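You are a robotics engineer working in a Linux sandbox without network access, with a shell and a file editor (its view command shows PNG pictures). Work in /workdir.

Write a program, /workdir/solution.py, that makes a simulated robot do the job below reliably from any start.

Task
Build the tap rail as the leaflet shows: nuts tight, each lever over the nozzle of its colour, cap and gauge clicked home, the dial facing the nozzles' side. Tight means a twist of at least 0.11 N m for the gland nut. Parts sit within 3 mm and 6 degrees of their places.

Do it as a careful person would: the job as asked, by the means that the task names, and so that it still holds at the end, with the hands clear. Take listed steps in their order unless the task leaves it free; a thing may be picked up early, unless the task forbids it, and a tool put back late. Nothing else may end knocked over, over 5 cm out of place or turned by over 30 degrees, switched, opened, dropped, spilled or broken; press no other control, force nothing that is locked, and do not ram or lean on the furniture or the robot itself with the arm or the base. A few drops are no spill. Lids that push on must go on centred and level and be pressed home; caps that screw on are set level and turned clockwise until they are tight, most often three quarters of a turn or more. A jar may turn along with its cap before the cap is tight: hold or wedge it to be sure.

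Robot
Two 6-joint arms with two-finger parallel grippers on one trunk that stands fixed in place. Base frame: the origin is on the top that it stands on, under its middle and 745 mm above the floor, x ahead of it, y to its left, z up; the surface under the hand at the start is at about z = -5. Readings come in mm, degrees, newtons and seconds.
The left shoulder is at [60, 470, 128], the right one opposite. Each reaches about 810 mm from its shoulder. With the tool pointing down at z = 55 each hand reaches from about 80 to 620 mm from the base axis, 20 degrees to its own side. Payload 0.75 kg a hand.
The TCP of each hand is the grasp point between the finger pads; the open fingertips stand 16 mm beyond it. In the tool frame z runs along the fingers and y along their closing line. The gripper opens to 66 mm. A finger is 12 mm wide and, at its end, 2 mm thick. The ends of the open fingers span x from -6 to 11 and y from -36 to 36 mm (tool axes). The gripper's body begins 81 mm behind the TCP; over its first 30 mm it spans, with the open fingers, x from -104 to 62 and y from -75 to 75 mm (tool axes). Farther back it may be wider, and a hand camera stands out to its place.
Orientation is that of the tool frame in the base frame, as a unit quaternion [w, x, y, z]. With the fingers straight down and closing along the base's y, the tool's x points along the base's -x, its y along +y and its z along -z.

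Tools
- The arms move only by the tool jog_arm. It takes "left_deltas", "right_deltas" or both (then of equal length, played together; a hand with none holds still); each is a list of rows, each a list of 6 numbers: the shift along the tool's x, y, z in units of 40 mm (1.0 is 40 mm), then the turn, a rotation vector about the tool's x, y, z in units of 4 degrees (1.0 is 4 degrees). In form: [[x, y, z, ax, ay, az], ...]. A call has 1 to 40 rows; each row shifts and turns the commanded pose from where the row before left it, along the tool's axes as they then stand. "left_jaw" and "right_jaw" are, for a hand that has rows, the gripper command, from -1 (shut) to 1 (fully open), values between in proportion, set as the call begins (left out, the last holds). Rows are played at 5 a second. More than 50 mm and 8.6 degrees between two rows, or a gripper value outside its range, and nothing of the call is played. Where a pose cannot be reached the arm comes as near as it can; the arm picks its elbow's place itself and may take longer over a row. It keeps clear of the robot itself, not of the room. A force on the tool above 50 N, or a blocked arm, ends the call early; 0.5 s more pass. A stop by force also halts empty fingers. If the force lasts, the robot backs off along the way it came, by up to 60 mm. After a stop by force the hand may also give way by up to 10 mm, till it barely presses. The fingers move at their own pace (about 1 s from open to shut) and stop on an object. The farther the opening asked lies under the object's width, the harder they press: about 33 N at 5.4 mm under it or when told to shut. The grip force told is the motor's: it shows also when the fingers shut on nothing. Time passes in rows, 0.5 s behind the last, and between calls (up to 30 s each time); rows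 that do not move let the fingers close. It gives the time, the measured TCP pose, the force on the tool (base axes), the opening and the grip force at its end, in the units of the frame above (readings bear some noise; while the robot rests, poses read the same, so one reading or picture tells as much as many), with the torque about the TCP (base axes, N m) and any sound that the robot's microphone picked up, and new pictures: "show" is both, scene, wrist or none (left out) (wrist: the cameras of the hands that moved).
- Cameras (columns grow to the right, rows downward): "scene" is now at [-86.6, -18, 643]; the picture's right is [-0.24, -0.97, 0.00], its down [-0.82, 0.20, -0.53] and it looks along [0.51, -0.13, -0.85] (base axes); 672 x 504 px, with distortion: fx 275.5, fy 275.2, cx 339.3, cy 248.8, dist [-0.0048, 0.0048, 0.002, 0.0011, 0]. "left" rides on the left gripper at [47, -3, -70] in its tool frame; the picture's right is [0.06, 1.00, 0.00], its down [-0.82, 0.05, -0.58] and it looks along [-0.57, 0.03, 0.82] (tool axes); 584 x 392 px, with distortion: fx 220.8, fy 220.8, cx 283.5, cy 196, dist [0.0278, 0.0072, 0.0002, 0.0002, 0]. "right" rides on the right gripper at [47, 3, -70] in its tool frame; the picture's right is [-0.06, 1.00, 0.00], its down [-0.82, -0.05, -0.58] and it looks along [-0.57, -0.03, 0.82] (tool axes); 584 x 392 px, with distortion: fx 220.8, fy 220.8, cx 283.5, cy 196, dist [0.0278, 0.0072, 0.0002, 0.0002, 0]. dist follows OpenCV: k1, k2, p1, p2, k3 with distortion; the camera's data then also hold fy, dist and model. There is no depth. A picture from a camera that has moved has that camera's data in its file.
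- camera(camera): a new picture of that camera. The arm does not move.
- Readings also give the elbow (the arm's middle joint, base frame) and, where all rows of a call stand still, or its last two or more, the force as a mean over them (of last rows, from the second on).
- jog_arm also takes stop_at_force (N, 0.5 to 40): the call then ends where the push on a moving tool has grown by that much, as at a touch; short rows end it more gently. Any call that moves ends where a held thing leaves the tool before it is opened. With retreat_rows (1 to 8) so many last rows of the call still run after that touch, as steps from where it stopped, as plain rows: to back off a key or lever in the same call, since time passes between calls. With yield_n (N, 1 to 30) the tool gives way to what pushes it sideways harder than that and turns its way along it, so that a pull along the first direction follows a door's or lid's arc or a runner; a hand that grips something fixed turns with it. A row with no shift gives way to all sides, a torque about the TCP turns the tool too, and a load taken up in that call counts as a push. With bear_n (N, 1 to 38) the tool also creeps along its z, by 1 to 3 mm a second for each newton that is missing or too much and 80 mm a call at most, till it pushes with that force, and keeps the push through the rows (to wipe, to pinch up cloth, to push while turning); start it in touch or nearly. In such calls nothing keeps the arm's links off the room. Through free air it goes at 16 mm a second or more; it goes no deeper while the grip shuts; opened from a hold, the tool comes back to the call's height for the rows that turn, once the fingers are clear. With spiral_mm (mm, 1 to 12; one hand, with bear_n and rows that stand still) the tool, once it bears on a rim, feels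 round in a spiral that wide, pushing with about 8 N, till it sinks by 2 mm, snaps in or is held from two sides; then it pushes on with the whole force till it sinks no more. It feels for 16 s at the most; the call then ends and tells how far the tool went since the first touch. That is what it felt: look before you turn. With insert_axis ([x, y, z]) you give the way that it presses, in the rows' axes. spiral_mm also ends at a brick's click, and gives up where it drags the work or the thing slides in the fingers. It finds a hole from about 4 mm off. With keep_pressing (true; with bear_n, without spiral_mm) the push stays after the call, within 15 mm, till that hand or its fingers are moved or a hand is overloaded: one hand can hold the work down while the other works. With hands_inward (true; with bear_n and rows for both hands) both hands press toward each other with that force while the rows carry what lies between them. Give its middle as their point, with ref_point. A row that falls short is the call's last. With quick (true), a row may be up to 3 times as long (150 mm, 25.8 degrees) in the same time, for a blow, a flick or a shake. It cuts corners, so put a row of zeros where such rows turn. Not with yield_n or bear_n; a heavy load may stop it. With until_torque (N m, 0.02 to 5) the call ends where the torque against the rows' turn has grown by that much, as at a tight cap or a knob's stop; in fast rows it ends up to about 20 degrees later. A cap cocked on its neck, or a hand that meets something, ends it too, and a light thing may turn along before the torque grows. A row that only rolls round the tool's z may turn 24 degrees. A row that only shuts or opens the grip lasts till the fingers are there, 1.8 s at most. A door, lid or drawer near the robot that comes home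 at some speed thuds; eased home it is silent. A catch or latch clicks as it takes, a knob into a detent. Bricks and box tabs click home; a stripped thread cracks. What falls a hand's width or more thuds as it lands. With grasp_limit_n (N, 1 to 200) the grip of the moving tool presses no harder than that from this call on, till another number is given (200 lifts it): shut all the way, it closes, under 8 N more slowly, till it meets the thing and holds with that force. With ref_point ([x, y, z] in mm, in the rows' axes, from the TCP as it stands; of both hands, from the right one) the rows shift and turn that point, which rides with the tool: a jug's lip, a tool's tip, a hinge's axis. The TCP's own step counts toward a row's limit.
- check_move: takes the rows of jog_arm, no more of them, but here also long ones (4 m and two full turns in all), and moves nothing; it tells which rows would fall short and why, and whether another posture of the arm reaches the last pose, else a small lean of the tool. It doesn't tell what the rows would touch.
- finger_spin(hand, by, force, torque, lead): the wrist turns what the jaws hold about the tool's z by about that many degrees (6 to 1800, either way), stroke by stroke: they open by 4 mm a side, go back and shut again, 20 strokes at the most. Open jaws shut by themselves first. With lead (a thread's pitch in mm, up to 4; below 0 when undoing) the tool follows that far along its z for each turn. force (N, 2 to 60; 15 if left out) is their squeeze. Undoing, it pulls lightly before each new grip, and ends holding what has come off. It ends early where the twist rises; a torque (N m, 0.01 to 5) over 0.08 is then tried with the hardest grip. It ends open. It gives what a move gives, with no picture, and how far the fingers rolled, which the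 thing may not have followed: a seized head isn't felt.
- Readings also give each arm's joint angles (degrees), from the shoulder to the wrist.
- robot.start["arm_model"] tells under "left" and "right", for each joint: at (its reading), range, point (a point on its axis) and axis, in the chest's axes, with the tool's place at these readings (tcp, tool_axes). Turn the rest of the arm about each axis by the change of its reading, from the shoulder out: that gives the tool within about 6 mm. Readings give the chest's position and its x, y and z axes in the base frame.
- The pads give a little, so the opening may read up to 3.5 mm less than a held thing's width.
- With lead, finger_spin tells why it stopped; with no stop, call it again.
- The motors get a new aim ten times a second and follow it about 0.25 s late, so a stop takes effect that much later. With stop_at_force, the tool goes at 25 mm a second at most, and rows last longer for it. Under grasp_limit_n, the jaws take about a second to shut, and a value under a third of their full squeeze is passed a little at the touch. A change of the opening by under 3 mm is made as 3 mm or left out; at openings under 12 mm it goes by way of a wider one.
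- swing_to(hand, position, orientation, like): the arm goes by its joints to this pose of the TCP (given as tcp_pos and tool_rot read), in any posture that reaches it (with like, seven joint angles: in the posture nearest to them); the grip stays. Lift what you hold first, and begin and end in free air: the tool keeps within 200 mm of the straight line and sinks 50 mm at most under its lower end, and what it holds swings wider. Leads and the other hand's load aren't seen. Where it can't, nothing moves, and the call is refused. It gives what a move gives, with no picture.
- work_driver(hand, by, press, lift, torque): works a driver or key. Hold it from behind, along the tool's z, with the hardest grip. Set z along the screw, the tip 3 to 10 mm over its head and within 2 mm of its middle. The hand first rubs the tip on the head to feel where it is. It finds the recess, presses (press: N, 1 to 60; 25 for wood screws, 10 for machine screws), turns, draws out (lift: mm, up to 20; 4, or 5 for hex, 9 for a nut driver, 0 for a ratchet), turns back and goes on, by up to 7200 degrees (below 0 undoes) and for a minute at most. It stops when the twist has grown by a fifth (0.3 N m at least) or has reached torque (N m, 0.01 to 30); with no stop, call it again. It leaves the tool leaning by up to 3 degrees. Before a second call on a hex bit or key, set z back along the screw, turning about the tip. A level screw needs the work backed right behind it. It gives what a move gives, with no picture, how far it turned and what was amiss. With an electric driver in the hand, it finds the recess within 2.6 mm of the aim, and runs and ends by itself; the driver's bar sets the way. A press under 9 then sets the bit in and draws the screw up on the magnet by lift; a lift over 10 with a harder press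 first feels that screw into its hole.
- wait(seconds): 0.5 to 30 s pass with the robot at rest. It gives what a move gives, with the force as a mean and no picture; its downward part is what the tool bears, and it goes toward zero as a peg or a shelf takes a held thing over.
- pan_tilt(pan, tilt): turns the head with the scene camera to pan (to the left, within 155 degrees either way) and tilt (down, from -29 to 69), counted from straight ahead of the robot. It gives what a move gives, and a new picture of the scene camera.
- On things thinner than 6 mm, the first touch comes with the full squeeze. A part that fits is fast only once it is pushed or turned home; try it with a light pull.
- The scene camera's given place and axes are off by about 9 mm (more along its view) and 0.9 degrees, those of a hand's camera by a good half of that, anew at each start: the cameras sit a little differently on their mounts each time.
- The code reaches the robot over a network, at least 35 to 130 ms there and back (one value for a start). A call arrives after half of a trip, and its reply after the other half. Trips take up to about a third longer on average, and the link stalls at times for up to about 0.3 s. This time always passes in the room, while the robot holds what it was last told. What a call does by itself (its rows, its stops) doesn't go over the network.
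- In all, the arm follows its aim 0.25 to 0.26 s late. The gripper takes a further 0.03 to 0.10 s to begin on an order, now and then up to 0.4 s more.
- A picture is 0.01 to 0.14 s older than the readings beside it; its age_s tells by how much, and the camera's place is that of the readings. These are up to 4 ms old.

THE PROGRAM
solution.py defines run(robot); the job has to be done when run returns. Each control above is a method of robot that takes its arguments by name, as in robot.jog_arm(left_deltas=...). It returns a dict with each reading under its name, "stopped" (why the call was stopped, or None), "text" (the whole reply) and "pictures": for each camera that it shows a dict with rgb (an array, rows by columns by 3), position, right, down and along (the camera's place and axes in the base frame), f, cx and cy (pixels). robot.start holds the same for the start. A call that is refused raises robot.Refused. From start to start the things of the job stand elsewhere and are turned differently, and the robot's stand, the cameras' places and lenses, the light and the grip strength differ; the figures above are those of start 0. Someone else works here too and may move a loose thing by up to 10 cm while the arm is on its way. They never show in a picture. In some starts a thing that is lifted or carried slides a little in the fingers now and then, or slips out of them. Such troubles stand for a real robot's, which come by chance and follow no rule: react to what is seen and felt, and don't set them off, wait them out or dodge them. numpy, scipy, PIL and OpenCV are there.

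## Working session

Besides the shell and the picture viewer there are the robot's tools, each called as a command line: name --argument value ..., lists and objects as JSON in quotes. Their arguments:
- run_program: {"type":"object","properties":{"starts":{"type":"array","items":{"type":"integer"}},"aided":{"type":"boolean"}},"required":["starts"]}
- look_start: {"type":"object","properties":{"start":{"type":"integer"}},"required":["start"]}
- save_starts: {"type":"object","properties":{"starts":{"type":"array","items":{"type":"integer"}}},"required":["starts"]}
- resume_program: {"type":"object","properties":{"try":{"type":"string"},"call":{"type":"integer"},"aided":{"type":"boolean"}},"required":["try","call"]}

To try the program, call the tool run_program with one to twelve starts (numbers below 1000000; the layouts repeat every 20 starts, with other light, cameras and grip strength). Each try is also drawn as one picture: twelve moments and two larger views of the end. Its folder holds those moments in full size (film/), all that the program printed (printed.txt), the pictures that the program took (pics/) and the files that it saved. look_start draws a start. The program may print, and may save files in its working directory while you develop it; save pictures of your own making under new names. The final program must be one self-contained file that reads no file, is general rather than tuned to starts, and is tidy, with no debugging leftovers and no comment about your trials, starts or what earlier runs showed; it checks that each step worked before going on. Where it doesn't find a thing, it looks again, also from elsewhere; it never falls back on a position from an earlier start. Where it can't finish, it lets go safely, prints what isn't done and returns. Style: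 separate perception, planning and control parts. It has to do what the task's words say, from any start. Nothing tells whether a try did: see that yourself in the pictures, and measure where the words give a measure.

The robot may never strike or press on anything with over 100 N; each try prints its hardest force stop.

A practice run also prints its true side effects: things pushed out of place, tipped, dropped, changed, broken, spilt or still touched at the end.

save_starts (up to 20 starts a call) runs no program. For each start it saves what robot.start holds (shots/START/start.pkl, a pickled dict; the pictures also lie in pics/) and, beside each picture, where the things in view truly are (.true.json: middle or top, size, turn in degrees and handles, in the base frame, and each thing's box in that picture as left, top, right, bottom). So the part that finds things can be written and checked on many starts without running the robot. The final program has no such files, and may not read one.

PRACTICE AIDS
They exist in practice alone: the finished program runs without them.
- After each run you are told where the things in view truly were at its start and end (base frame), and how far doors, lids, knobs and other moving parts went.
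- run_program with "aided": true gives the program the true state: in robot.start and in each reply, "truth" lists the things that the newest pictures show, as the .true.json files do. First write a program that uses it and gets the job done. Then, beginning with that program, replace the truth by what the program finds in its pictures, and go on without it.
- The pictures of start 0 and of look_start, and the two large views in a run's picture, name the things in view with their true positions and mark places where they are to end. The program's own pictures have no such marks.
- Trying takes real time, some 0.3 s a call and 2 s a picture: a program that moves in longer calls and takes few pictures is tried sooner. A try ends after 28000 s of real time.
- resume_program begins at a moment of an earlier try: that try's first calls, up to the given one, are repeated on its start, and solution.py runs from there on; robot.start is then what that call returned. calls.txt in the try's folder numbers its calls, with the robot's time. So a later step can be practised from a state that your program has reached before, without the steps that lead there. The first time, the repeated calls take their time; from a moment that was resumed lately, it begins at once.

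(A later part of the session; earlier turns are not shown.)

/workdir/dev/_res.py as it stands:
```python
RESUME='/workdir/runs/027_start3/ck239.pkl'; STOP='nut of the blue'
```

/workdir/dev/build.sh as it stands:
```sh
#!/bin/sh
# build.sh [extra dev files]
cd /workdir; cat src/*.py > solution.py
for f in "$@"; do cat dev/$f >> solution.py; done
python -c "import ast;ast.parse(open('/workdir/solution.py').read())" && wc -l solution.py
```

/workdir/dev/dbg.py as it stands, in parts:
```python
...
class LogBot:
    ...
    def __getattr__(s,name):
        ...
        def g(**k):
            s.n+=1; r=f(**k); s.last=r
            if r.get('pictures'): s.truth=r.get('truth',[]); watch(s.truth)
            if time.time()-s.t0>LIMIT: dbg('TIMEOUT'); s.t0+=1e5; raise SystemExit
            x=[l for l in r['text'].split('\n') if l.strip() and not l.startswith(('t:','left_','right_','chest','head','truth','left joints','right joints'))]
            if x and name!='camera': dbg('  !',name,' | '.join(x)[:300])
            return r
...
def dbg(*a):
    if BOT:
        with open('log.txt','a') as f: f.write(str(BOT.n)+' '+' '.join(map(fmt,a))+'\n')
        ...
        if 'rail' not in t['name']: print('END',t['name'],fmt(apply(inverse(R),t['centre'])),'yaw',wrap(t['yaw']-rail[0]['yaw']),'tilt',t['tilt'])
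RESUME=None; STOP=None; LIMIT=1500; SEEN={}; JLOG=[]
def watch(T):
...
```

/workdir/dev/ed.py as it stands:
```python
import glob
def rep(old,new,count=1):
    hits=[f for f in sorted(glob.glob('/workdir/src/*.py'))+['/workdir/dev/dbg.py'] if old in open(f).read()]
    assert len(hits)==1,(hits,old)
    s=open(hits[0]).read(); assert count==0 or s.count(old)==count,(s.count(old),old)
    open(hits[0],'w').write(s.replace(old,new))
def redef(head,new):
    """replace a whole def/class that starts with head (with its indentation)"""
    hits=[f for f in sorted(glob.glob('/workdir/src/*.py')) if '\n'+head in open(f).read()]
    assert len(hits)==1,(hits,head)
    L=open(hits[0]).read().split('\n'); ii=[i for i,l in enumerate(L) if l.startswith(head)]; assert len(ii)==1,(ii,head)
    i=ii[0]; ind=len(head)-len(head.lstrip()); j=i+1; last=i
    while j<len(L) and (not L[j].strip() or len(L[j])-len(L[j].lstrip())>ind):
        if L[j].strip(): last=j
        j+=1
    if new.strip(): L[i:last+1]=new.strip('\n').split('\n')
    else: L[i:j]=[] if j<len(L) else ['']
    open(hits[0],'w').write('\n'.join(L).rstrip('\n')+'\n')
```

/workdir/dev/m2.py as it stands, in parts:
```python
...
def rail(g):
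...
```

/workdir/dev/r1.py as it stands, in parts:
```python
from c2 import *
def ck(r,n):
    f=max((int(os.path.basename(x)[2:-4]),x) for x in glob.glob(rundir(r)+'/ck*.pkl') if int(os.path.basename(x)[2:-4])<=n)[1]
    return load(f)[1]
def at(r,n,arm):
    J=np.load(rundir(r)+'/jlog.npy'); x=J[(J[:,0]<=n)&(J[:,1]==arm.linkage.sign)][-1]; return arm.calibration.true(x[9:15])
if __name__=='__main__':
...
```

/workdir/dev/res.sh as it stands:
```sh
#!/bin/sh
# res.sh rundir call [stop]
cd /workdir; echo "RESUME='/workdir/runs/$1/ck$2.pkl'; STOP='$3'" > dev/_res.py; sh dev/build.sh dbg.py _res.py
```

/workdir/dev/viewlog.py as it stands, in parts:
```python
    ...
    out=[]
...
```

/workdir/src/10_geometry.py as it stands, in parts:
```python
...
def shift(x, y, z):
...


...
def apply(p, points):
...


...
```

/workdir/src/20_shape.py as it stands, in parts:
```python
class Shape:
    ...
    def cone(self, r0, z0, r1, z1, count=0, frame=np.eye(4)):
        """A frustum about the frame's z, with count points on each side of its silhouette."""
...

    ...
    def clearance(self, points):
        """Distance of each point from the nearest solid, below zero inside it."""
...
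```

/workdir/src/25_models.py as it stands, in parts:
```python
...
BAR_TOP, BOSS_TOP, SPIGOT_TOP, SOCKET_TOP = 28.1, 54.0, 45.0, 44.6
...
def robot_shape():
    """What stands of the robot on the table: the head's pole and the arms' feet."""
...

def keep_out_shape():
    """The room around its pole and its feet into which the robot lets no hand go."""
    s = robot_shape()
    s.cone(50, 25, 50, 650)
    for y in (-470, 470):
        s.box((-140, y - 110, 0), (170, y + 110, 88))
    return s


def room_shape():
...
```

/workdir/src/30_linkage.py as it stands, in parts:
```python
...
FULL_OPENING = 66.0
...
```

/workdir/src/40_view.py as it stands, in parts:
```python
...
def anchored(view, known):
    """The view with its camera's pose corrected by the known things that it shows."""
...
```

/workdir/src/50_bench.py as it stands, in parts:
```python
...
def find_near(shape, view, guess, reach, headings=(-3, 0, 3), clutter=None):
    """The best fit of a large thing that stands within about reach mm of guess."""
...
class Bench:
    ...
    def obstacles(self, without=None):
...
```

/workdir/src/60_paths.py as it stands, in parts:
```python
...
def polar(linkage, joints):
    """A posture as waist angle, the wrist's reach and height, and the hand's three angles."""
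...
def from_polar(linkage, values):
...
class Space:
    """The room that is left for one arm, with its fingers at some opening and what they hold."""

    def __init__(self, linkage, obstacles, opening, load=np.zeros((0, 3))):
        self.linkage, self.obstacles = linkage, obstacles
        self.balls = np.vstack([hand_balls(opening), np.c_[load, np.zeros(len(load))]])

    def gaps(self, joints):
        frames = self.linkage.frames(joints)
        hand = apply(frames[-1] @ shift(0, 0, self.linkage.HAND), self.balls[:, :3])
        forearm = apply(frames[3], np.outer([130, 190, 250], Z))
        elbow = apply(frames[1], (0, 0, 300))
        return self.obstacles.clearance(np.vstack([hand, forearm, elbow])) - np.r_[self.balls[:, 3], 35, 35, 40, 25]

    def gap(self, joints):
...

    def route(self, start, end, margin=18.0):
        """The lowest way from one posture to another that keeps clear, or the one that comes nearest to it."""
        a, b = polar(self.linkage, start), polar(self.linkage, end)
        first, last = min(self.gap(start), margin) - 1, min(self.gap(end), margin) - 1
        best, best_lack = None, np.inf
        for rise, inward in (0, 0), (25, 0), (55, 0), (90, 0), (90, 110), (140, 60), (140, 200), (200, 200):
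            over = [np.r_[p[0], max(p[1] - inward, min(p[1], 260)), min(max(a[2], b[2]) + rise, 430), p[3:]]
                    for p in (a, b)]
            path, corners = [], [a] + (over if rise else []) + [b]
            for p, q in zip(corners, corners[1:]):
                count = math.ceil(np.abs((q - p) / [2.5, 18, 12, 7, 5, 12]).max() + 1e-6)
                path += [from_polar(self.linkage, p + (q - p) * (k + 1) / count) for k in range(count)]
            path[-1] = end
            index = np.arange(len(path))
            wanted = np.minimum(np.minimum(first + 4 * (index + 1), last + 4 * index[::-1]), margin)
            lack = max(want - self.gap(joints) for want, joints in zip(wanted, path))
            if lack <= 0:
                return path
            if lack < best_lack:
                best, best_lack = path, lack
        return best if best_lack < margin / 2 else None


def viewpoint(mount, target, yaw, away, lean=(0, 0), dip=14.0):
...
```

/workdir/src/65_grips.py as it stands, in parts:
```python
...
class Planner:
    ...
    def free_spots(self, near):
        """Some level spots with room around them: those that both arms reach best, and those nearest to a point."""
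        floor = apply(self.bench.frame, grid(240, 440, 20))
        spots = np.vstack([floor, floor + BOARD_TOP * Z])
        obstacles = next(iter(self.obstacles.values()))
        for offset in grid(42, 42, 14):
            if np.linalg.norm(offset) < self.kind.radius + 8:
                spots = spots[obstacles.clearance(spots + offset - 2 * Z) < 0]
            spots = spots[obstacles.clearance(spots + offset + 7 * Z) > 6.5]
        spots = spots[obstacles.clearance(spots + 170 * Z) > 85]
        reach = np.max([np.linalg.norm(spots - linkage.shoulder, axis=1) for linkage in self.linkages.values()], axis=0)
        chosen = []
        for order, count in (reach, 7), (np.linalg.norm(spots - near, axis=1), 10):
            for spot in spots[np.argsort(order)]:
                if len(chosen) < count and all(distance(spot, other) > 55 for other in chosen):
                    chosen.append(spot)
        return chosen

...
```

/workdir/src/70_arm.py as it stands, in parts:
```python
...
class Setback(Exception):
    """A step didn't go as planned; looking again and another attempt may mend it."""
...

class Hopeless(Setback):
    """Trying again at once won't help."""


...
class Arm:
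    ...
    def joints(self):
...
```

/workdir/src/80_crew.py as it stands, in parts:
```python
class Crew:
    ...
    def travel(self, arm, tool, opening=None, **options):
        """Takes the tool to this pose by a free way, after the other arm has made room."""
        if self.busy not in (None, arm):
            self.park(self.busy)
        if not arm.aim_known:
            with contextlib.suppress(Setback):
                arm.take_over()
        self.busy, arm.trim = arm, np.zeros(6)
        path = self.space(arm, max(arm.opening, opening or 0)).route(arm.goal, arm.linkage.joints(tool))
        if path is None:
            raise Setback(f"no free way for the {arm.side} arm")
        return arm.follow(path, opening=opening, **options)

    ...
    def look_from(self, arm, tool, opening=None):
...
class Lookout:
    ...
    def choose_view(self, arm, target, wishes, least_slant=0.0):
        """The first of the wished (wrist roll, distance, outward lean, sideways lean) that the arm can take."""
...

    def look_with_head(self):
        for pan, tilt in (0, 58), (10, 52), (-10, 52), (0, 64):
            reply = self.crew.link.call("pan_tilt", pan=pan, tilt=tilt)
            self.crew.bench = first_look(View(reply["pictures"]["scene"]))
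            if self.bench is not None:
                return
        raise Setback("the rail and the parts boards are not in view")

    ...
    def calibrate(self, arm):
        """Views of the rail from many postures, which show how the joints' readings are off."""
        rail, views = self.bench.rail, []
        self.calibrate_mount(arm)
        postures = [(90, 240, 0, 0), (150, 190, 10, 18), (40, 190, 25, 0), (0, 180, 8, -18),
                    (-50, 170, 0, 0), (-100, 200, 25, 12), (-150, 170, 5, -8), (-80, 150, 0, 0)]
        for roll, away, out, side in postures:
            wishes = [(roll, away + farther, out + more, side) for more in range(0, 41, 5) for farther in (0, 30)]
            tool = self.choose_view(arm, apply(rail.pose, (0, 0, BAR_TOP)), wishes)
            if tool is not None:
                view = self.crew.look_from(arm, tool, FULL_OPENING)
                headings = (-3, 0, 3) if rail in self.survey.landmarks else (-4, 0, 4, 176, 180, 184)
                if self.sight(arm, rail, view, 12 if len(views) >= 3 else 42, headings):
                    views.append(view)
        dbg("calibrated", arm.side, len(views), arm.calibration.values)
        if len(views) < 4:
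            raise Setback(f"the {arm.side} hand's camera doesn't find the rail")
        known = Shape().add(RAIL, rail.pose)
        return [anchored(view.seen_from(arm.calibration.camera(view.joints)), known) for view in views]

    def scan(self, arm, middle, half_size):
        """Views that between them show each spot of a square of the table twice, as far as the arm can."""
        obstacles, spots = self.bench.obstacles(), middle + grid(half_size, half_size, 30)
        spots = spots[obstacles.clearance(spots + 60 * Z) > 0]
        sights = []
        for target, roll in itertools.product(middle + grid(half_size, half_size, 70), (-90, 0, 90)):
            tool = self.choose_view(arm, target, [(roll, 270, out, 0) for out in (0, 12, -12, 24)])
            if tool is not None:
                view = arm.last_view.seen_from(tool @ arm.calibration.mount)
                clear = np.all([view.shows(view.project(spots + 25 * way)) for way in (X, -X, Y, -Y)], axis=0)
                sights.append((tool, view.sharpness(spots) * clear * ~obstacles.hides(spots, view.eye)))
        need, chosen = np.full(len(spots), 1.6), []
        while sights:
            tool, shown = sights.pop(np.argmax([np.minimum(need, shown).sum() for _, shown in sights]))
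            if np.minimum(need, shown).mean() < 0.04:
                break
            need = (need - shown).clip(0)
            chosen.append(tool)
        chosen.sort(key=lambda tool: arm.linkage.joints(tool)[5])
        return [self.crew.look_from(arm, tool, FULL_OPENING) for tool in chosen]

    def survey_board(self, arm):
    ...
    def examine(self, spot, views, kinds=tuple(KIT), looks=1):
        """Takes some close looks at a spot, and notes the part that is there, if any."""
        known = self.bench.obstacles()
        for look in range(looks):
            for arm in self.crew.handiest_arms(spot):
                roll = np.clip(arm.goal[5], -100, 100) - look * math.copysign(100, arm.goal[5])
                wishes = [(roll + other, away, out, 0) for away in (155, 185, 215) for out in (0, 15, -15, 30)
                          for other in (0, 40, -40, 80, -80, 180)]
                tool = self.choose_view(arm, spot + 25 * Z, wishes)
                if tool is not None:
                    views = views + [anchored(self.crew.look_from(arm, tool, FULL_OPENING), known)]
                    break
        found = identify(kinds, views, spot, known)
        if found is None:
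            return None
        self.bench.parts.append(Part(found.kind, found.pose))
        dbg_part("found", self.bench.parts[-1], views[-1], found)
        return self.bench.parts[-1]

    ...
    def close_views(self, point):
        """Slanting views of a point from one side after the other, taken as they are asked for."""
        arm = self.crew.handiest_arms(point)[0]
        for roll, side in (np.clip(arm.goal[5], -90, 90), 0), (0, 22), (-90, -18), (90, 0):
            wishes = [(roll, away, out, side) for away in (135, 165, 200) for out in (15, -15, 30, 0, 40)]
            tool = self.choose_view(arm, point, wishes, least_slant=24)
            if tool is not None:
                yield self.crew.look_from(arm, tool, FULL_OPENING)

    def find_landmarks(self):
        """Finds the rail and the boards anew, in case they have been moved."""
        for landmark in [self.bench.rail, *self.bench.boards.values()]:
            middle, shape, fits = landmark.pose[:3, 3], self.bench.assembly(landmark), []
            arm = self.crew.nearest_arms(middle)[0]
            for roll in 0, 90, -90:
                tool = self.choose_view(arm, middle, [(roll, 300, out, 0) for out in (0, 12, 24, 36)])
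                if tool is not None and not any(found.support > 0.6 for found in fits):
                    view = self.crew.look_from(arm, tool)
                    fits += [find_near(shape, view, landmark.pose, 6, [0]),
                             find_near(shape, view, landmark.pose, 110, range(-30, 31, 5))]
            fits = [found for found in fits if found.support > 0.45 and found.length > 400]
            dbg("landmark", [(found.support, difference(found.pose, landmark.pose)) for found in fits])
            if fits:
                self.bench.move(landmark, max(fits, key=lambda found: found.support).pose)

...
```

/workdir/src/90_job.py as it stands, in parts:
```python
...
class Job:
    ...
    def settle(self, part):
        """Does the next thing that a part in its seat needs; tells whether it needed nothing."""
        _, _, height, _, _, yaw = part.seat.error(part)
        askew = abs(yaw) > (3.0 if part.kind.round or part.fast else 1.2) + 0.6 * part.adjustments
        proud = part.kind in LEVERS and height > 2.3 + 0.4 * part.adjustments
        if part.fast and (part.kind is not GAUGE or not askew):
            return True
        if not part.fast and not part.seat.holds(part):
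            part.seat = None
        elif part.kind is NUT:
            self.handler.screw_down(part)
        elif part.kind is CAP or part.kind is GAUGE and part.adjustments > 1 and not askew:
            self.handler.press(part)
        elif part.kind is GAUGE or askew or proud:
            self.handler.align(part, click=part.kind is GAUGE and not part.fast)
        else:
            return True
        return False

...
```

```bash
cd /workdir/dev && cat > e1.py <<'EOF'
from ed import *
redef('def keep_out_shape(','''
def keep_out_shape():
    """The room around its pole and its feet into which the robot lets no hand go."""
    s = robot_shape()
    for y in (-470, 470):
        s.cone(110, 0, 110, 86, 0, shift(60, y, 0))
        s.cone(86, 86, 86, 165, 0, shift(60, y, 0))
    return s
''')
rep('''        askew = abs(yaw) > (3.0 if part.kind.round or part.fast else 1.2) + 0.6 * part.adjustments
''','''        askew = abs(yaw) > (12.0 if part.kind.round else 3.0 if part.fast else 1.2) + 0.6 * part.adjustments
''')
redef('    def route(','''
    def route(self, start, end, margin=18.0):
        """The lowest way from one posture to another that keeps clear, or one that nearly does, or None."""
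        a, b = polar(self.linkage, start), polar(self.linkage, end)
        first, last = min(self.gap(start), margin) - 1, min(self.gap(end), margin) - 1
        best, best_lack = None, margin / 2
        for turned, (rise, inward) in itertools.product((0.5, 0, 1), self.DETOURS):
            up, over = (np.r_[p[0], max(p[1] - inward, min(p[1], 260)), min(max(a[2], b[2]) + rise, 430), p[3:]]
                        if rise else p for p in (a, b))
            path, corners = [], [a, up, np.r_[(up + over)[:3] / 2, (a + turned * (b - a))[3:]], over, b]
            for p, q in zip(corners, corners[1:]):
                count = math.ceil(np.abs((q - p) / [2.5, 18, 12, 7, 5, 12]).max())
                path += [from_polar(self.linkage, p + (q - p) * (k + 1) / count) for k in range(count)]
            path[-1:] = [end]
            index = np.arange(len(path))
            wanted = np.minimum(np.minimum(first + 4 * (index + 1), last + 4 * index[::-1]), margin)
            lack = max(want - self.gap(joints) for want, joints in zip(wanted, path))
            if lack <= 0:
                return path
            if lack < best_lack:
                best, best_lack = path, lack
        return best
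''')
rep('''    """The room that is left for one arm, with its fingers at some opening and what they hold."""

''','''    """The room that is left for one arm, with its fingers at some opening and what they hold."""

    # How far a way may rise, and draw in toward the arm's shoulder.
    DETOURS = [(0, 0), (25, 0), (55, 0), (90, 0), (90, 110), (140, 60), (140, 200), (200, 200)]

''')
rep('''class Hopeless(Setback):''','''class NoWay(Setback):
    """The arm can't get to a pose from where it is."""


class Hopeless(Setback):''')
rep('''            raise Setback(f"no free way for the {arm.side} arm")''','''            raise NoWay(f"no free way for the {arm.side} arm")''')
EOF
PYTHONPATH=. python3 e1.py; cd /workdir; sh dev/build.sh dbg.py; cd dev; cat c2.py; python r1.py
```

```text
2634 solution.py
import sys,pickle,json,time,glob,os
sys.path.insert(0,'/workdir/dev')
for _f in sorted(glob.glob('/workdir/src/*.py')): exec(compile(open(_f).read(),_f,'exec'))
exec(compile(open('/workdir/dev/dbg.py').read(),'/workdir/dev/dbg.py','exec'))
from viewlog import sheet
np.set_printoptions(suppress=True,linewidth=200,precision=2)
def toolpose(r,h):
    q=r[h+'_tool_rot']; return pose(r[h+'_tcp_pos'],Rotation.from_quat([*q[1:],q[0]]).as_matrix())
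def overlay(shape,view,T,scale=3,pad=15,size=None,clutter=None,gamma=.7):
    e=match_edges(shape,T,view,2,clutter); uv=e.pixels
    if len(uv)==0: uv=view.project(T[:3,3])[None].clip(0,view.size-1)
    lo=np.maximum(uv.min(0)-pad,0).astype(int);hi=(uv.max(0)+pad).astype(int)
    if size:
        c=(lo+hi)//2; r=max(hi-lo)//2+1; lo=np.maximum(c-r,0);hi=lo+2*r; scale=size/(2*r)
    im=(255*(view.rgb[lo[1]:hi[1],lo[0]:hi[0]]/255.)**gamma).astype(np.uint8)
    im=cv2.resize(im,None,fx=scale,fy=scale,interpolation=cv2.INTER_CUBIC)
    for p,o,t in zip((uv-lo+.5)*scale-.5,e.offset,e.trust):
        cv2.circle(im,(int(p[0]*16),int(p[1]*16)),18,(0,255,0) if abs(o)<.7 and t>.4 else (255,0,255),-1,cv2.LINE_AA,4)
    return im
def dark_mask(view):
    g=cv2.GaussianBlur(view.rgb.max(2).astype(np.float32),(0,0),1.5)
    m=(g<40).astype(np.uint8); m[:135]=0; m[:, 235:335]=0
    m=cv2.morphologyEx(m,cv2.MORPH_OPEN,np.ones((9,9),np.uint8))
    n,l=cv2.connectedComponents(m); keep=set(l[-1][l[-1]>0])|set(l[200:,0][l[200:,0]>0])|set(l[200:,-1][l[200:,-1]>0])
    return cv2.dilate(np.isin(l,list(keep)).astype(np.uint8),np.ones((7,7),np.uint8))>0
def geofit(make,g,free,obs,reaches=(4,3,3,2,2,2,1.5,1.5),sig=2.,quiet=False):
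    """obs: list of dict(view,T,anchor,prior)"""
    g=dict(g); g0=dict(g)
    for reach in reaches:
        sh=make(g); H=np.zeros((len(free),)*2); b=np.zeros(len(free)); sh2=[make({**g,k:g[k]+.01}) for k in free]
        for o in obs:
            v=o['view']; f=fit(sh,[v],o['T'],o['prior'],(reach,reach),anchor=o['anchor']); T=o['T']=f.pose; o['s']=f.support
            e=match_edges(sh,T,v,reach); eye=apply(inverse(T),v.eye); P0=sh.outline(eye)[0]; w0=visible_outline(sh,T,v)[0]
            if len(w0)==0: continue
            idx=np.argmin(((apply(T,P0)[None]-w0[:,None])**2).sum(2),1)
            G=np.stack([(((s2.outline(eye)[0]-P0)[idx]@T[:3,:3].T)/.01*e.jacobian[:,:3]).sum(1) for s2 in sh2],1); J=e.jacobian
            w=e.trust*e.length/8/((.3*reach)**2+e.offset**2)
            A=J.T@(w[:,None]*J)+o['prior'];B=J.T@(w[:,None]*G)
            H+=G.T@(w[:,None]*G)-B.T@np.linalg.solve(A,B); b+=G.T@(w*e.offset)-B.T@np.linalg.solve(A,J.T@(w*e.offset)-o['prior']@difference(T,o['anchor']))
        H+=np.eye(len(free))/sig**2; b-=np.array([g[k]-g0[k] for k in free])/sig**2
        for k,x in zip(free,np.linalg.solve(H,b)): g[k]+=1.3*x
    sd=np.sqrt(np.diag(np.linalg.inv(H)))
    if not quiet: print(' '.join(f'{k}={g[k]:.2f}({s:.1f})' for k,s in zip(free,sd)),'support',np.round([o['s'] for o in obs],2))
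    return g
def plot(series,title='',size=(300,260),xr=None,yr=None):
    """series: (x,y,colour(s),style) style 'o','x','-'"""
    W,H=size; im=np.full((H,W,3),255,np.uint8); xs=np.concatenate([np.ravel(s[0]) for s in series]); ys=np.concatenate([np.ravel(s[1]) for s in series])
    x0,x1=xr or (xs.min(),xs.max()+1e-6); y0,y1=yr or (ys.min(),ys.max()+1e-6); P=lambda x,y:(int(35+(x-x0)/(x1-x0)*(W-45)),int(H-20-(y-y0)/(y1-y0)*(H-45)))
    for lo,hi,ax in((x0,x1,0),(y0,y1,1)):
        st=10**np.floor(np.log10((hi-lo)/2.5)); st*=[k for k in(1,2,5,10) if (hi-lo)/st/k<8][0]
        for t in np.arange(np.ceil(lo/st)*st,hi,st):
            a,b=(P(t,y0),P(t,y1)) if ax==0 else (P(x0,t),P(x1,t)); cv2.line(im,a,b,(215,)*3); cv2.putText(im,f'{round(t,3):g}',(a[0]-8,H-5) if ax==0 else (0,a[1]+4),0,.36,(0,0,0))
    for x,y,c,st in series:
        p=[P(a,b) for a,b in zip(x,y)]; cs=c if np.ndim(c)==2 else [c]*len(p)
        if st=='-': cv2.polylines(im,[np.array(p)],False,c,1,cv2.LINE_AA)
        else:
            for q,k in zip(p,cs): k=tuple(int(u) for u in k); cv2.circle(im,q,3,k,-1) if st=='o' else cv2.drawMarker(im,q,k,cv2.MARKER_TILTED_CROSS,7,1)
    cv2.putText(im,title,(40,14),0,.45,(0,0,0)); return ('',im)

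def rundir(r):
    a,b=str(r).split('_'); return f'/workdir/runs/{int(a):03d}_start{b}'
Note=collections.namedtuple('Note','run n label shape view pose old part')
def notes(r,want=lambda n,label,part:True):
    for f in sorted(glob.glob(rundir(r)+'/notes*.pkl')):
        N,P=load(f); V={}
        for n,label,shape,(k,vp),T,old,part in N:
            if not want(n,label,part): continue
            if k not in V:
                p=dict(P[k]); p['rgb']=cv2.imdecode(p['rgb'],1); V[k]=View(p,vp); V[k].covered=np.unpackbits(p['covered']).reshape(V[k].covered.shape)>0; V[k].closing_line=p.get('cl',np.zeros(4)); V[k].half_gap=p.get('hg',0)
            yield Note(r,n,label,shape,V[k].seen_from(vp),T,old,part)
[ 70.45  43.25  67.57  49.48  68.28 -99.35] [ 18.43 -28.15 106.83   0.   101.32  18.43] [113.09 101.03  59.87] 15.16098048217669 91.32654867827932 [ 70.45 529.66  70.8   49.48 179.1  -99.35] [ 18.43 205.55 351.7    0.   180.    18.43]
0 [ 70.45  43.25  67.57  49.48  68.28 -99.35] 15.0 -9 [-158.72   38.9    69.14]
15 [ 70.45  42.1   66.69  49.48  70.32 -99.35] 22.0 -9 [-161.01   37.5    85.76]
30 [ 70.45  41.05  65.62  49.48  72.44 -99.35] 32.0 -9 [-163.23   35.89  102.29]
45 [ 70.45  40.11  64.36  49.48  74.63 -99.35] 45.0 -9 [-165.36   34.06  118.71]
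60 [ 70.45  39.29  62.9   49.48  76.91 -99.35] 59.0 -120 [-167.37   32.    134.99]
75 [ 70.45  38.6   61.23  49.48  79.27 -99.35] 57.0 -160 [-169.24   29.71  151.12]
90 [ 70.45  38.04  59.33  49.48  81.73 -99.35] 54.0 -160 [-170.94   27.18  167.05]
105 [ 70.45  37.64  57.17  49.48  84.3  -99.35] 52.0 -160 [-172.44   24.4   182.76]
120 [ 70.45  37.4   54.72  49.48  86.98 -99.35] 51.0 -160 [-173.71   21.36  198.2 ]
135 [ 70.45  37.34  51.95  49.48  89.81 -99.35] 49.0 -208 [-174.71   18.06  213.34]
150 [ 70.45  37.52  48.78  49.48  92.81 -99.35] 47.0 -208 [-175.37   14.46  228.12]
165 [ 70.45  37.96  45.11  49.48  96.03 -99.35] 45.0 -208 [-175.62   10.53  242.45]
180 [ 70.45  38.77  40.77  49.48  99.57 -99.35] 44.0 -208 [-175.33    6.22  256.23]
195 [ 70.45  40.12  35.39  49.48 103.59 -99.35] 44.0 -208 [-174.28    1.36  269.23]
False
```

```bash
cd /workdir/dev && cat > e2.py <<'EOF'
from ed import *
rep('''    def look_with_head(self):''','''    def views_from(self, arm, tools):
        """The views from those of the poses that the arm can get to."""
        views = []
        for tool in tools:
            if tool is not None:
                with contextlib.suppress(NoWay):
                    views.append(self.crew.look_from(arm, tool, None if arm.load else FULL_OPENING))
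        return views

    def look_with_head(self):''')
rep('''            tool = self.choose_view(arm, apply(rail.pose, (0, 0, BAR_TOP)), wishes)
            if tool is not None:
                view = self.crew.look_from(arm, tool, FULL_OPENING)
                headings''','''            for view in self.views_from(arm, [self.choose_view(arm, apply(rail.pose, (0, 0, BAR_TOP)), wishes)]):
                headings''')
rep('''        chosen.sort(key=lambda tool: arm.linkage.joints(tool)[5])
        return [self.crew.look_from(arm, tool, FULL_OPENING) for tool in chosen]
''','''        return self.views_from(arm, sorted(chosen, key=lambda tool: arm.linkage.joints(tool)[5]))
''')
rep('''                tool = self.choose_view(arm, spot + 25 * Z, wishes)
                if tool is not None:
                    views = views + [anchored(self.crew.look_from(arm, tool, FULL_OPENING), known)]
                    break
''','''                taken = self.views_from(arm, [self.choose_view(arm, spot + 25 * Z, wishes)])
                if taken:
                    views = views + [anchored(taken[0], known)]
                    break
''')
rep('''            tool = self.choose_view(arm, point, wishes, least_slant=24)
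            if tool is not None:
                yield self.crew.look_from(arm, tool, FULL_OPENING)
''','''            yield from self.views_from(arm, [self.choose_view(arm, point, wishes, least_slant=24)])
''')
rep('''                if tool is not None and not any(found.support > 0.6 for found in fits):
                    view = self.crew.look_from(arm, tool)
                    fits += [find_near(shape, view, landmark.pose, 6, [0]),
                             find_near(shape, view, landmark.pose, 110, range(-30, 31, 5))]
''','''                for view in self.views_from(arm, [tool]):
                    fits += [find_near(shape, view, landmark.pose, 6, [0]),
                             find_near(shape, view, landmark.pose, 110, range(-30, 31, 5))]
                if any(found.support > 0.6 for found in fits):
                    break
''')
rep('''        spots = spots[obstacles.clearance(spots + 170 * Z) > 85]''','''        spots = spots[obstacles.clearance(spots + 170 * Z) > 100]''')
rep("LIMIT=1500","LIMIT=2400")
EOF
PYTHONPATH=. python3 e2.py; cd /workdir; sh dev/res.sh 027_start3 543 ""; python dev/names.py; ls runs/027_start3/*.pkl | head -30; grep -n "=====" runs/027_start3/log.txt
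```

```text
2640 solution.py
unused globals {'os'}
runs/027_start3/ck136.pkl
runs/027_start3/ck183.pkl
runs/027_start3/ck216.pkl
runs/027_start3/ck239.pkl
runs/027_start3/ck301.pkl
runs/027_start3/ck365.pkl
runs/027_start3/ck439.pkl
runs/027_start3/ck483.pkl
runs/027_start3/ck508.pkl
runs/027_start3/ck543.pkl
runs/027_start3/notes0136.pkl
runs/027_start3/notes0183.pkl
runs/027_start3/notes0216.pkl
runs/027_start3/notes0239.pkl
runs/027_start3/notes0301.pkl
runs/027_start3/notes0365.pkl
runs/027_start3/notes0439.pkl
runs/027_start3/notes0483.pkl
runs/027_start3/notes0508.pkl
runs/027_start3/notes0543.pkl
61:136 ===== plug of the red tap real 482 cpu 159 sim 515.8
103:183 ===== plug of the yellow tap real 538 cpu 165 sim 587.2
135:216 ===== plug of the blue tap real 578 cpu 169 sim 635.3
160:239 ===== nut of the red tap, tight real 609 cpu 171 sim 672.6
203:301 ===== nut of the yellow tap, tight real 711 cpu 173 sim 798.3
253:365 ===== nut of the blue tap, tight real 818 cpu 176 sim 921.5
309:439 ===== red lever over its nozzle real 945 cpu 184 sim 1075.5
349:483 ===== yellow lever over its nozzle real 1003 cpu 187 sim 1153.4
372:508 ===== blue lever over its nozzle real 1039 cpu 189 sim 1203.4
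410:543 ===== blanking cap, clicked home real 1099 cpu 199 sim 1281.5
```

```bash
cd /workdir/dev && cat > e3.py <<'EOF'
from ed import *
rep("if time.time()-s.t0>LIMIT: dbg('TIMEOUT'); s.t0+=1e5; raise SystemExit","if r.get('t',0)>LIMIT and s.t0<time.time(): dbg('TIMEOUT'); s.t0+=1e5; raise SystemExit")
rep("LIMIT=2400","LIMIT=2800")
EOF
PYTHONPATH=. python3 e3.py; cd /workdir; sh dev/build.sh dbg.py; cat dev/short.py
```

```text
2639 solution.py
import sys,re
L=open(sys.argv[1]).read().split('\n'); out=[]; cur=''; end=[]
for l in L:
    w=l.split(' ')
    if len(w)<2: continue
    if w[1]=='=====': out.append(cur); cur=f'{w[0]} {w[2][:5]}:'
    elif w[1]=='MOVE': m=re.search(r'(left|right).*tilts (\d+) (\d+).*(seat|table) cost (\d+)',l); cur+=f' {m[1][0]}{m[2]}/{m[3]}{m[4][0]}'
    elif w[1]=='hop': cur+=' h'+w[3][:-1]
    elif w[1]=='sits': v=re.search(r'\[(.*)\]',l)[1].split(); cur+=f' (z{v[2]} y{v[5]})'
    elif w[1]=='press': last=l
    elif 'heard' in l: cur+=' '+l.split('heard: ')[1][:30].upper()
    elif w[1]=='END':
        m=re.search(r'END (\w+).*\[(.*)\] yaw (\S+) tilt (\S+)',l); x,y,z=map(float,m[2].split()); k=m[1]; yaw=float(m[3]); t=float(m[4])
        if k=='taper': yaw=(yaw+90)%180-90
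        if k in('red','yellow','blue') and t>90: yaw=yaw%360-180; t=180-t
        Z={'taper':56.5,'gland':53,'blanking':43,'pressure':67}.get(k,78)
        ok=abs(z-Z)<(1.6 if k not in('pressure','blanking') else 1.1) and abs(y+(18 if Z==78 else 0))<3 and t<6 and (k in('gland','blanking') or abs(yaw)<(6 if Z!=78 else 3))
        end.append(f'{k[:2]}{"" if k in("gland","blanking") else int(yaw)}' if ok else f'BAD[{k} {x} {y} {z} y{yaw} t{t}]')
    elif w[1] in('locate','inspect','in','found'):
        q=float(re.search(r' q (\S+)',l)[1])
        if q<.55: cur+=f' {w[1][:3]}@{w[0]}q{q}'
    elif w[1]=='base':
        if float(w[3])<.5: cur+=f' base@{w[0]}s{w[3]}'
    elif w[1]=='more': cur+=' T'+re.search(r' T (\S+)',l)[1] if float(re.search(r' T (\S+)',l)[1])>.26 else ''
    elif w[1]=='SETBACK': cur+=f' <{" ".join(w[2:9:2])}>'
    elif w[1]=='total': end.append(l)
    elif w[1]=='calibrated': cur+=f' cal{w[3]}'
    elif w[1]=='board': cur+=' '+' '.join(w[7:])
    elif w[1] in('','identify','reached','stroke','colours','gripped') and ('!' not in l or 'torque grew' in l): pass
    else: cur+='\n   '+l[:190]
print('\n'.join(out+[cur,' '.join(end)]))
```

run_program --starts '[43,46,54,15,16,17,19,40]' --aided true

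```text
start 43: the program ran to its end; ended at 1150 s after 614 calls; force stops 0; side effects: none; picture: runs/030_start43/film.png
truly, at the start (base frame, mm): tap rail middle [343.0, 81.0, 26.0], turned -40.0 degrees; taper plug middle [322.0, 511.0, 9.0], turned -178.0 degrees; red tap lever middle [483.0, -246.0, 16.0], turned -157.0 degrees; taper plug middle [359.0, 323.0, 37.0], turned -61.0 degrees; yellow tap lever middle [487.0, -141.0, 13.0], turned -125.0 degrees; taper plug middle [414.0, 368.0, 27.0], turned 164.0 degrees; blue tap lever middle [429.0, -258.0, 16.0], turned 163.0 degrees; gland nut middle [331.0, 387.0, 16.0], turned -33.0 degrees; gland nut middle [228.0, 416.0, 16.0], turned 121.0 degrees; gland nut middle [239.0, 252.0, 16.0], turned -109.0 degrees; blanking cap middle [164.0, 349.0, 10.0], turned -90.0 degrees; pressure gauge middle [237.0, -128.0, 16.0], turned 158.0 degrees; tap rail parts board middle [294.0, 356.0, 12.0], turned -82.0 degrees; tap rail parts board middle [373.0, -199.0, 12.0], turned -82.0 degrees; tap rail leaflet middle [607.0, 69.0, 132.0], turned -80.0 degrees
truly, at the end (base frame, mm): tap rail middle [346.0, 83.0, 26.0], turned -41.0 degrees; red tap lever middle [284.0, 113.0, 78.0], turned -42.0 degrees; yellow tap lever middle [334.0, 69.0, 78.0], turned -42.0 degrees; blue tap lever middle [384.0, 26.0, 78.0], turned -42.0 degrees; gland nut middle [395.0, 39.0, 52.0], turned -82.0 degrees; gland nut middle [296.0, 126.0, 52.0], turned 87.0 degrees; gland nut middle [346.0, 83.0, 52.0], turned -138.0 degrees; blanking cap middle [256.0, 162.0, 42.0], turned 51.0 degrees; pressure gauge middle [436.0, 3.0, 66.0], turned -42.0 degrees; tap rail parts board middle [294.0, 356.0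, 12.0], turned -82.0 degrees; tap rail parts board middle [373.0, -198.0, 12.0], turned -82.0 degrees
The tap rail is built.

start 46: the program ran to its end; ended at 1279 s after 686 calls; force stops 0; side effects: none; picture: runs/030_start46/film.png
truly, at the start (base frame, mm): tap rail middle [282.0, -24.0, 18.0], turned -33.0 degrees; taper plug middle [487.0, 216.0, 11.0], turned -70.0 degrees; red tap lever middle [403.0, -392.0, 8.0], turned -129.0 degrees; taper plug middle [296.0, 257.0, 29.0], turned 141.0 degrees; yellow tap lever middle [253.0, -396.0, 8.0], turned -109.0 degrees; taper plug middle [244.0, 168.0, 29.0], turned 62.0 degrees; blue tap lever middle [264.0, -294.0, 8.0], turned -170.0 degrees; gland nut middle [345.0, 364.0, 6.0], turned -120.0 degrees; gland nut middle [417.0, 141.0, 4.0], turned -129.0 degrees; gland nut middle [354.0, 130.0, -2.0], turned -64.0 degrees; blanking cap middle [264.0, 332.0, 12.0], turned 164.0 degrees; pressure gauge middle [338.0, -220.0, 12.0], turned -57.0 degrees; tap rail parts board middle [353.0, 258.0, 4.0], turned -93.0 degrees; tap rail parts board middle [319.0, -301.0, 4.0], turned -93.0 degrees; tap rail leaflet middle [600.0, 9.0, 124.0], turned -89.0 degrees
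truly, at the end (base frame, mm): tap rail middle [280.0, -23.0, 18.0], turned -48.0 degrees; taper plug middle [324.0, -72.0, 48.0], turned -48.0 degrees; red tap lever middle [222.0, 14.0, 70.0], turned -47.0 degrees; taper plug middle [236.0, 26.0, 48.0], turned 133.0 degrees; yellow tap lever middle [267.0, -34.0, 70.0], turned -49.0 degrees; taper plug middle [280.0, -23.0, 48.0], turned 132.0 degrees; blue tap lever middle [311.0, -84.0, 70.0], turned -48.0 degrees; gland nut middle [324.0, -72.0, 44.0], turned 17.0 degrees; gland nut middle [280.0, -23.0, 44.0], turned -60.0 degrees; gland nut middle [235.0, 26.0, 44.0], turned -86.0 degrees; blanking cap middle [199.0, 66.0, 35.0], turned 105.0 degrees; pressure gauge middle [361.0, -112.0, 58.0], turned -48.0 degrees; tap rail parts board middle [317.0, -304.0, 4.0], turned -94.0 degrees; tap rail parts board middle [352.0, 258.0, 4.0], turned -93.0 degrees
The tap rail is built.

start 54: the program ran to its end; ended at 1291 s after 706 calls; force stops 0; side effects: none; picture: runs/030_start54/film.png
truly, at the start (base frame, mm): tap rail middle [219.0, -37.0, 22.0], turned -150.0 degrees; taper plug middle [287.0, 315.0, 33.0], turned 52.0 degrees; red tap lever middle [332.0, -238.0, 12.0], turned -98.0 degrees; taper plug middle [225.0, 251.0, 33.0], turned 24.0 degrees; yellow tap lever middle [252.0, -190.0, 4.0], turned -173.0 degrees; taper plug middle [391.0, 135.0, 5.0], turned 123.0 degrees; blue tap lever middle [397.0, -320.0, 12.0], turned 77.0 degrees; gland nut middle [215.0, 327.0, 12.0], turned -169.0 degrees; gland nut middle [170.0, 220.0, 12.0], turned -118.0 degrees; gland nut middle [277.0, 222.0, 12.0], turned -94.0 degrees; blanking cap middle [163.0, 346.0, 15.0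], turned -39.0 degrees; pressure gauge middle [311.0, -365.0, 16.0], turned 75.0 degrees; tap rail leaflet middle [530.0, 48.0, 128.0], turned -82.0 degrees; tap rail parts board middle [247.0, 258.0, 8.0], turned -82.0 degrees; tap rail parts board middle [321.0, -297.0, 8.0], turned -82.0 degrees
truly, at the end (base frame, mm): tap rail middle [219.0, -37.0, 22.0], turned -150.0 degrees; taper plug middle [276.0, -4.0, 52.0], turned 29.0 degrees; red tap lever middle [268.0, 12.0, 74.0], turned -151.0 degrees; yellow tap lever middle [210.0, -22.0, 74.0], turned 30.0 degrees; blue tap lever middle [153.0, -55.0, 74.0], turned -151.0 degrees; gland nut middle [219.0, -37.0, 48.0], turned 162.0 degrees; gland nut middle [276.0, -4.0, 48.0], turned -137.0 degrees; gland nut middle [162.0, -70.0, 48.0], turned -127.0 degrees; blanking cap middle [323.0, 23.0, 38.0], turned -59.0 degrees; pressure gauge middle [116.0, -98.0, 62.0], turned -149.0 degrees; tap rail parts board middle [321.0, -297.0, 8.0], turned -82.0 degrees; tap rail parts board middle [247.0, 258.0, 8.0], turned -82.0 degrees
The tap rail is built.

start 15: the program ran to its end; ended at 1541 s after 841 calls; force stops 0; side effects: none; picture: runs/030_start15/film.png
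truly, at the start (base frame, mm): tap rail middle [322.0, -55.0, 18.0], turned 3.0 degrees; taper plug middle [383.0, 151.0, 1.0], turned 0.0 degrees; red tap lever middle [478.0, -243.0, 8.0], turned -82.0 degrees; taper plug middle [271.0, 344.0, 29.0], turned 35.0 degrees; yellow tap lever middle [408.0, -365.0, 8.0], turned -166.0 degrees; taper plug middle [365.0, 287.0, 29.0], turned -58.0 degrees; blue tap lever middle [264.0, -269.0, 8.0], turned -26.0 degrees; gland nut middle [204.0, 336.0, 8.0], turned -33.0 degrees; gland nut middle [325.0, 246.0, 8.0], turned -77.0 degrees; gland nut middle [273.0, 186.0, 8.0], turned 102.0 degrees; blanking cap middle [99.0, 265.0, 2.0], turned 88.0 degrees; pressure gauge middle [401.0, -209.0, 12.0], turned -6.0 degrees; tap rail parts board middle [260.0, 263.0, 4.0], turned -76.0 degrees; tap rail leaflet middle [575.0, 37.0, 124.0], turned -76.0 degrees; tap rail parts board middle [376.0, -296.0, 4.0], turned -86.0 degrees
truly, at the end (base frame, mm): tap rail middle [326.0, -57.0, 18.0], turned -51.0 degrees; taper plug middle [368.0, -108.0, 48.0], turned 129.0 degrees; red tap lever middle [270.0, -17.0, 70.0], turned -51.0 degrees; taper plug middle [284.0, -6.0, 48.0], turned -51.0 degrees; yellow tap lever middle [312.0, -68.0, 70.0], turned -50.0 degrees; taper plug middle [326.0, -57.0, 48.0], turned 130.0 degrees; blue tap lever middle [353.0, -119.0, 70.0], turned -51.0 degrees; gland nut middle [326.0, -57.0, 45.0], turned -137.0 degrees; gland nut middle [367.0, -108.0, 45.0], turned -118.0 degrees; gland nut middle [284.0, -6.0, 45.0], turned 161.0 degrees; blanking cap middle [250.0, 36.0, 35.0], turned 98.0 degrees; pressure gauge middle [401.0, -150.0, 59.0], turned -50.0 degrees; tap rail parts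 board middle [260.0, 263.0, 4.0], turned -76.0 degrees; tap rail parts board middle [383.0, -294.0, 4.0], turned -86.0 degrees
The tap rail is built.

start 16: the program ran to its end; ended at 1094 s after 589 calls; force stops 0; side effects: none; picture: runs/030_start16/film.png
truly, at the start (base frame, mm): tap rail middle [270.0, 36.0, 24.0], turned 81.0 degrees; taper plug middle [296.0, 416.0, 25.0], turned 88.0 degrees; red tap lever middle [221.0, -352.0, 14.0], turned -1.0 degrees; taper plug middle [378.0, 274.0, 35.0], turned -10.0 degrees; yellow tap lever middle [284.0, -220.0, 14.0], turned 156.0 degrees; taper plug middle [370.0, 392.0, 35.0], turned -139.0 degrees; blue tap lever middle [395.0, -318.0, 12.0], turned -38.0 degrees; gland nut middle [276.0, 360.0, 14.0], turned 11.0 degrees; gland nut middle [215.0, 413.0, 11.0], turned -30.0 degrees; gland nut middle [252.0, 238.0, 14.0], turned 135.0 degrees; blanking cap middle [203.0, 306.0, 17.0], turned -90.0 degrees; pressure gauge middle [297.0, -370.0, 14.0], turned -107.0 degrees; tap rail leaflet middle [535.0, 77.0, 130.0], turned -92.0 degrees; tap rail parts board middle [273.0, 307.0, 10.0], turned -90.0 degrees; tap rail parts board middle [276.0, -253.0, 10.0], turned -90.0 degrees
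truly, at the end (base frame, mm): tap rail middle [270.0, 36.0, 24.0], turned 81.0 degrees; taper plug middle [260.0, -29.0, 54.0], turned 81.0 degrees; red tap lever middle [277.0, -31.0, 76.0], turned 81.0 degrees; taper plug middle [270.0, 36.0, 54.0], turned -98.0 degrees; yellow tap lever middle [288.0, 34.0, 76.0], turned 82.0 degrees; taper plug middle [280.0, 101.0, 54.0], turned 80.0 degrees; blue tap lever middle [298.0, 98.0, 76.0], turned 80.0 degrees; gland nut middle [260.0, -29.0, 50.0], turned -25.0 degrees; gland nut middle [281.0, 101.0, 50.0], turned -108.0 degrees; gland nut middle [270.0, 36.0, 50.0], turned 117.0 degrees; blanking cap middle [251.0, -83.0, 40.0], turned -86.0 degrees; pressure gauge middle [289.0, 154.0, 64.0], turned 81.0 degrees; tap rail parts board middle [273.0, 307.0, 10.0], turned -90.0 degrees; tap rail parts board middle [273.0, -253.0, 10.0], turned -89.0 degrees
The tap rail is built.

start 17: the program ran to its end; ended at 1726 s after 812 calls; force stops 0; side effects: none; picture: runs/030_start17/film.png
truly, at the start (base frame, mm): tap rail middle [260.0, 7.0, 18.0], turned 163.0 degrees; taper plug middle [352.0, 344.0, 28.0], turned -23.0 degrees; red tap lever middle [398.0, -254.0, 8.0], turned 142.0 degrees; taper plug middle [249.0, 271.0, 28.0], turned 145.0 degrees; yellow tap lever middle [266.0, -303.0, 8.0], turned 99.0 degrees; taper plug middle [409.0, 223.0, 0.0], turned 79.0 degrees; blue tap lever middle [302.0, -222.0, 8.0], turned -15.0 degrees; gland nut middle [201.0, 339.0, 8.0], turned 52.0 degrees; gland nut middle [167.0, 160.0, 8.0], turned -111.0 degrees; gland nut middle [281.0, 197.0, 8.0], turned 75.0 degrees; blanking cap middle [104.0, 256.0, 1.0], turned -75.0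 degrees; pressure gauge middle [322.0, -358.0, 12.0], turned -101.0 degrees; tap rail parts board middle [249.0, 254.0, 4.0], turned -88.0 degrees; tap rail leaflet middle [532.0, 2.0, 123.0], turned -86.0 degrees; tap rail parts board middle [296.0, -309.0, 3.0], turned -84.0 degrees
truly, at the end (base frame, mm): tap rail middle [260.0, 7.0, 18.0], turned 163.0 degrees; taper plug middle [260.0, 6.0, 47.0], turned -17.0 degrees; red tap lever middle [328.0, 4.0, 69.0], turned 163.0 degrees; taper plug middle [323.0, -13.0, 47.0], turned 163.0 degrees; yellow tap lever middle [264.0, 24.0, 69.0], turned 164.0 degrees; taper plug middle [197.0, 26.0, 47.0], turned -16.0 degrees; blue tap lever middle [202.0, 43.0, 69.0], turned 164.0 degrees; gland nut middle [260.0, 7.0, 44.0], turned -84.0 degrees; gland nut middle [323.0, -13.0, 44.0], turned -107.0 degrees; gland nut middle [197.0, 26.0, 44.0], turned 59.0 degrees; blanking cap middle [375.0, -29.0, 34.0], turned -152.0 degrees; pressure gauge middle [349.0, -343.0, 12.0], turned -99.0 degrees; tap rail parts board middle [296.0, -309.0, 3.0], turned -84.0 degrees; tap rail parts board middle [249.0, 254.0, 4.0], turned -88.0 degrees
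Not done: pressure gauge, clicked home

start 19: the program ran to its end; ended at 1650 s after 738 calls; force stops 0; side effects: none; picture: runs/030_start19/film.png
truly, at the start (base frame, mm): tap rail middle [307.0, 2.0, 20.0], turned 6.0 degrees; taper plug middle [399.0, 388.0, 30.0], turned -173.0 degrees; red tap lever middle [311.0, -289.0, 10.0], turned 94.0 degrees; taper plug middle [469.0, 328.0, 3.0], turned -73.0 degrees; yellow tap lever middle [337.0, -364.0, 10.0], turned 20.0 degrees; taper plug middle [413.0, 325.0, 30.0], turned -166.0 degrees; blue tap lever middle [398.0, -191.0, 10.0], turned -107.0 degrees; gland nut middle [438.0, 212.0, 7.0], turned -178.0 degrees; gland nut middle [308.0, 303.0, 10.0], turned 13.0 degrees; gland nut middle [280.0, 204.0, 10.0], turned 136.0 degrees; blanking cap middle [180.0, 299.0, 3.0], turned 124.0 degrees; pressure gauge middle [451.0, -319.0, 14.0], turned 105.0 degrees; tap rail parts board middle [315.0, 287.0, 6.0], turned -83.0 degrees; tap rail parts board middle [394.0, -288.0, 5.0], turned -82.0 degrees; tap rail leaflet middle [623.0, -50.0, 125.0], turned -78.0 degrees
truly, at the end (base frame, mm): tap rail middle [308.0, 1.0, 20.0], turned 6.0 degrees; red tap lever middle [244.0, -23.0, 71.0], turned 6.0 degrees; taper plug middle [373.0, 8.0, 49.0], turned 6.0 degrees; yellow tap lever middle [310.0, -16.0, 71.0], turned 6.0 degrees; taper plug middle [242.0, -5.0, 49.0], turned -174.0 degrees; blue tap lever middle [375.0, -10.0, 72.0], turned -174.0 degrees; gland nut middle [308.0, 1.0, 46.0], turned -162.0 degrees; gland nut middle [373.0, 8.0, 46.0], turned -106.0 degrees; gland nut middle [242.0, -6.0, 46.0], turned 104.0 degrees; blanking cap middle [188.0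, -11.0, 36.0], turned 107.0 degrees; pressure gauge middle [451.0, -319.0, 14.0], turned 105.0 degrees; tap rail parts board middle [315.0, 287.0, 6.0], turned -83.0 degrees; tap rail parts board middle [394.0, -288.0, 5.0], turned -82.0 degrees
Not done: pressure gauge, clicked home

start 40: the program ran to its end; ended at 1008 s after 542 calls; force stops 0; side effects: none; picture: runs/030_start40/film.png
truly, at the start (base frame, mm): tap rail middle [255.0, -63.0, 22.0], turned 158.0 degrees; taper plug middle [369.0, 226.0, 32.0], turned 14.0 degrees; red tap lever middle [239.0, -352.0, 12.0], turned 134.0 degrees; taper plug middle [187.0, 124.0, 32.0], turned -41.0 degrees; yellow tap lever middle [336.0, -438.0, 11.0], turned 45.0 degrees; taper plug middle [358.0, 332.0, 22.0], turned -125.0 degrees; blue tap lever middle [303.0, -324.0, 12.0], turned -6.0 degrees; gland nut middle [357.0, 129.0, 12.0], turned 130.0 degrees; gland nut middle [246.0, 317.0, 12.0], turned -12.0 degrees; gland nut middle [265.0, 168.0, 12.0], turned -83.0 degrees; blanking cap middle [198.0, 295.0, 15.0], turned 74.0 degrees; pressure gauge middle [282.0, -255.0, 16.0], turned 65.0 degrees; tap rail parts board middle [275.0, -347.0, 7.0], turned -75.0 degrees; tap rail leaflet middle [528.0, -64.0, 127.0], turned -87.0 degrees; tap rail parts board middle [260.0, 221.0, 8.0], turned -89.0 degrees
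truly, at the end (base frame, mm): tap rail middle [256.0, -60.0, 22.0], turned 157.0 degrees; taper plug middle [256.0, -60.0, 51.0], turned -22.0 degrees; red tap lever middle [324.0, -70.0, 73.0], turned 157.0 degrees; taper plug middle [317.0, -86.0, 51.0], turned -23.0 degrees; yellow tap lever middle [263.0, -43.0, 73.0], turned 158.0 degrees; taper plug middle [195.0, -35.0, 51.0], turned 158.0 degrees; blue tap lever middle [201.0, -18.0, 73.0], turned 158.0 degrees; gland nut middle [317.0, -86.0, 48.0], turned 93.0 degrees; gland nut middle [195.0, -35.0, 48.0], turned -50.0 degrees; gland nut middle [256.0, -60.0, 48.0], turned -91.0 degrees; blanking cap middle [366.0, -107.0, 38.0], turned 3.0 degrees; pressure gauge middle [145.0, -14.0, 62.0], turned 157.0 degrees; tap rail parts board middle [275.0, -347.0, 7.0], turned -75.0 degrees; tap rail parts board middle [260.0, 221.0, 8.0], turned -89.0 degrees
The tap rail is built.
```

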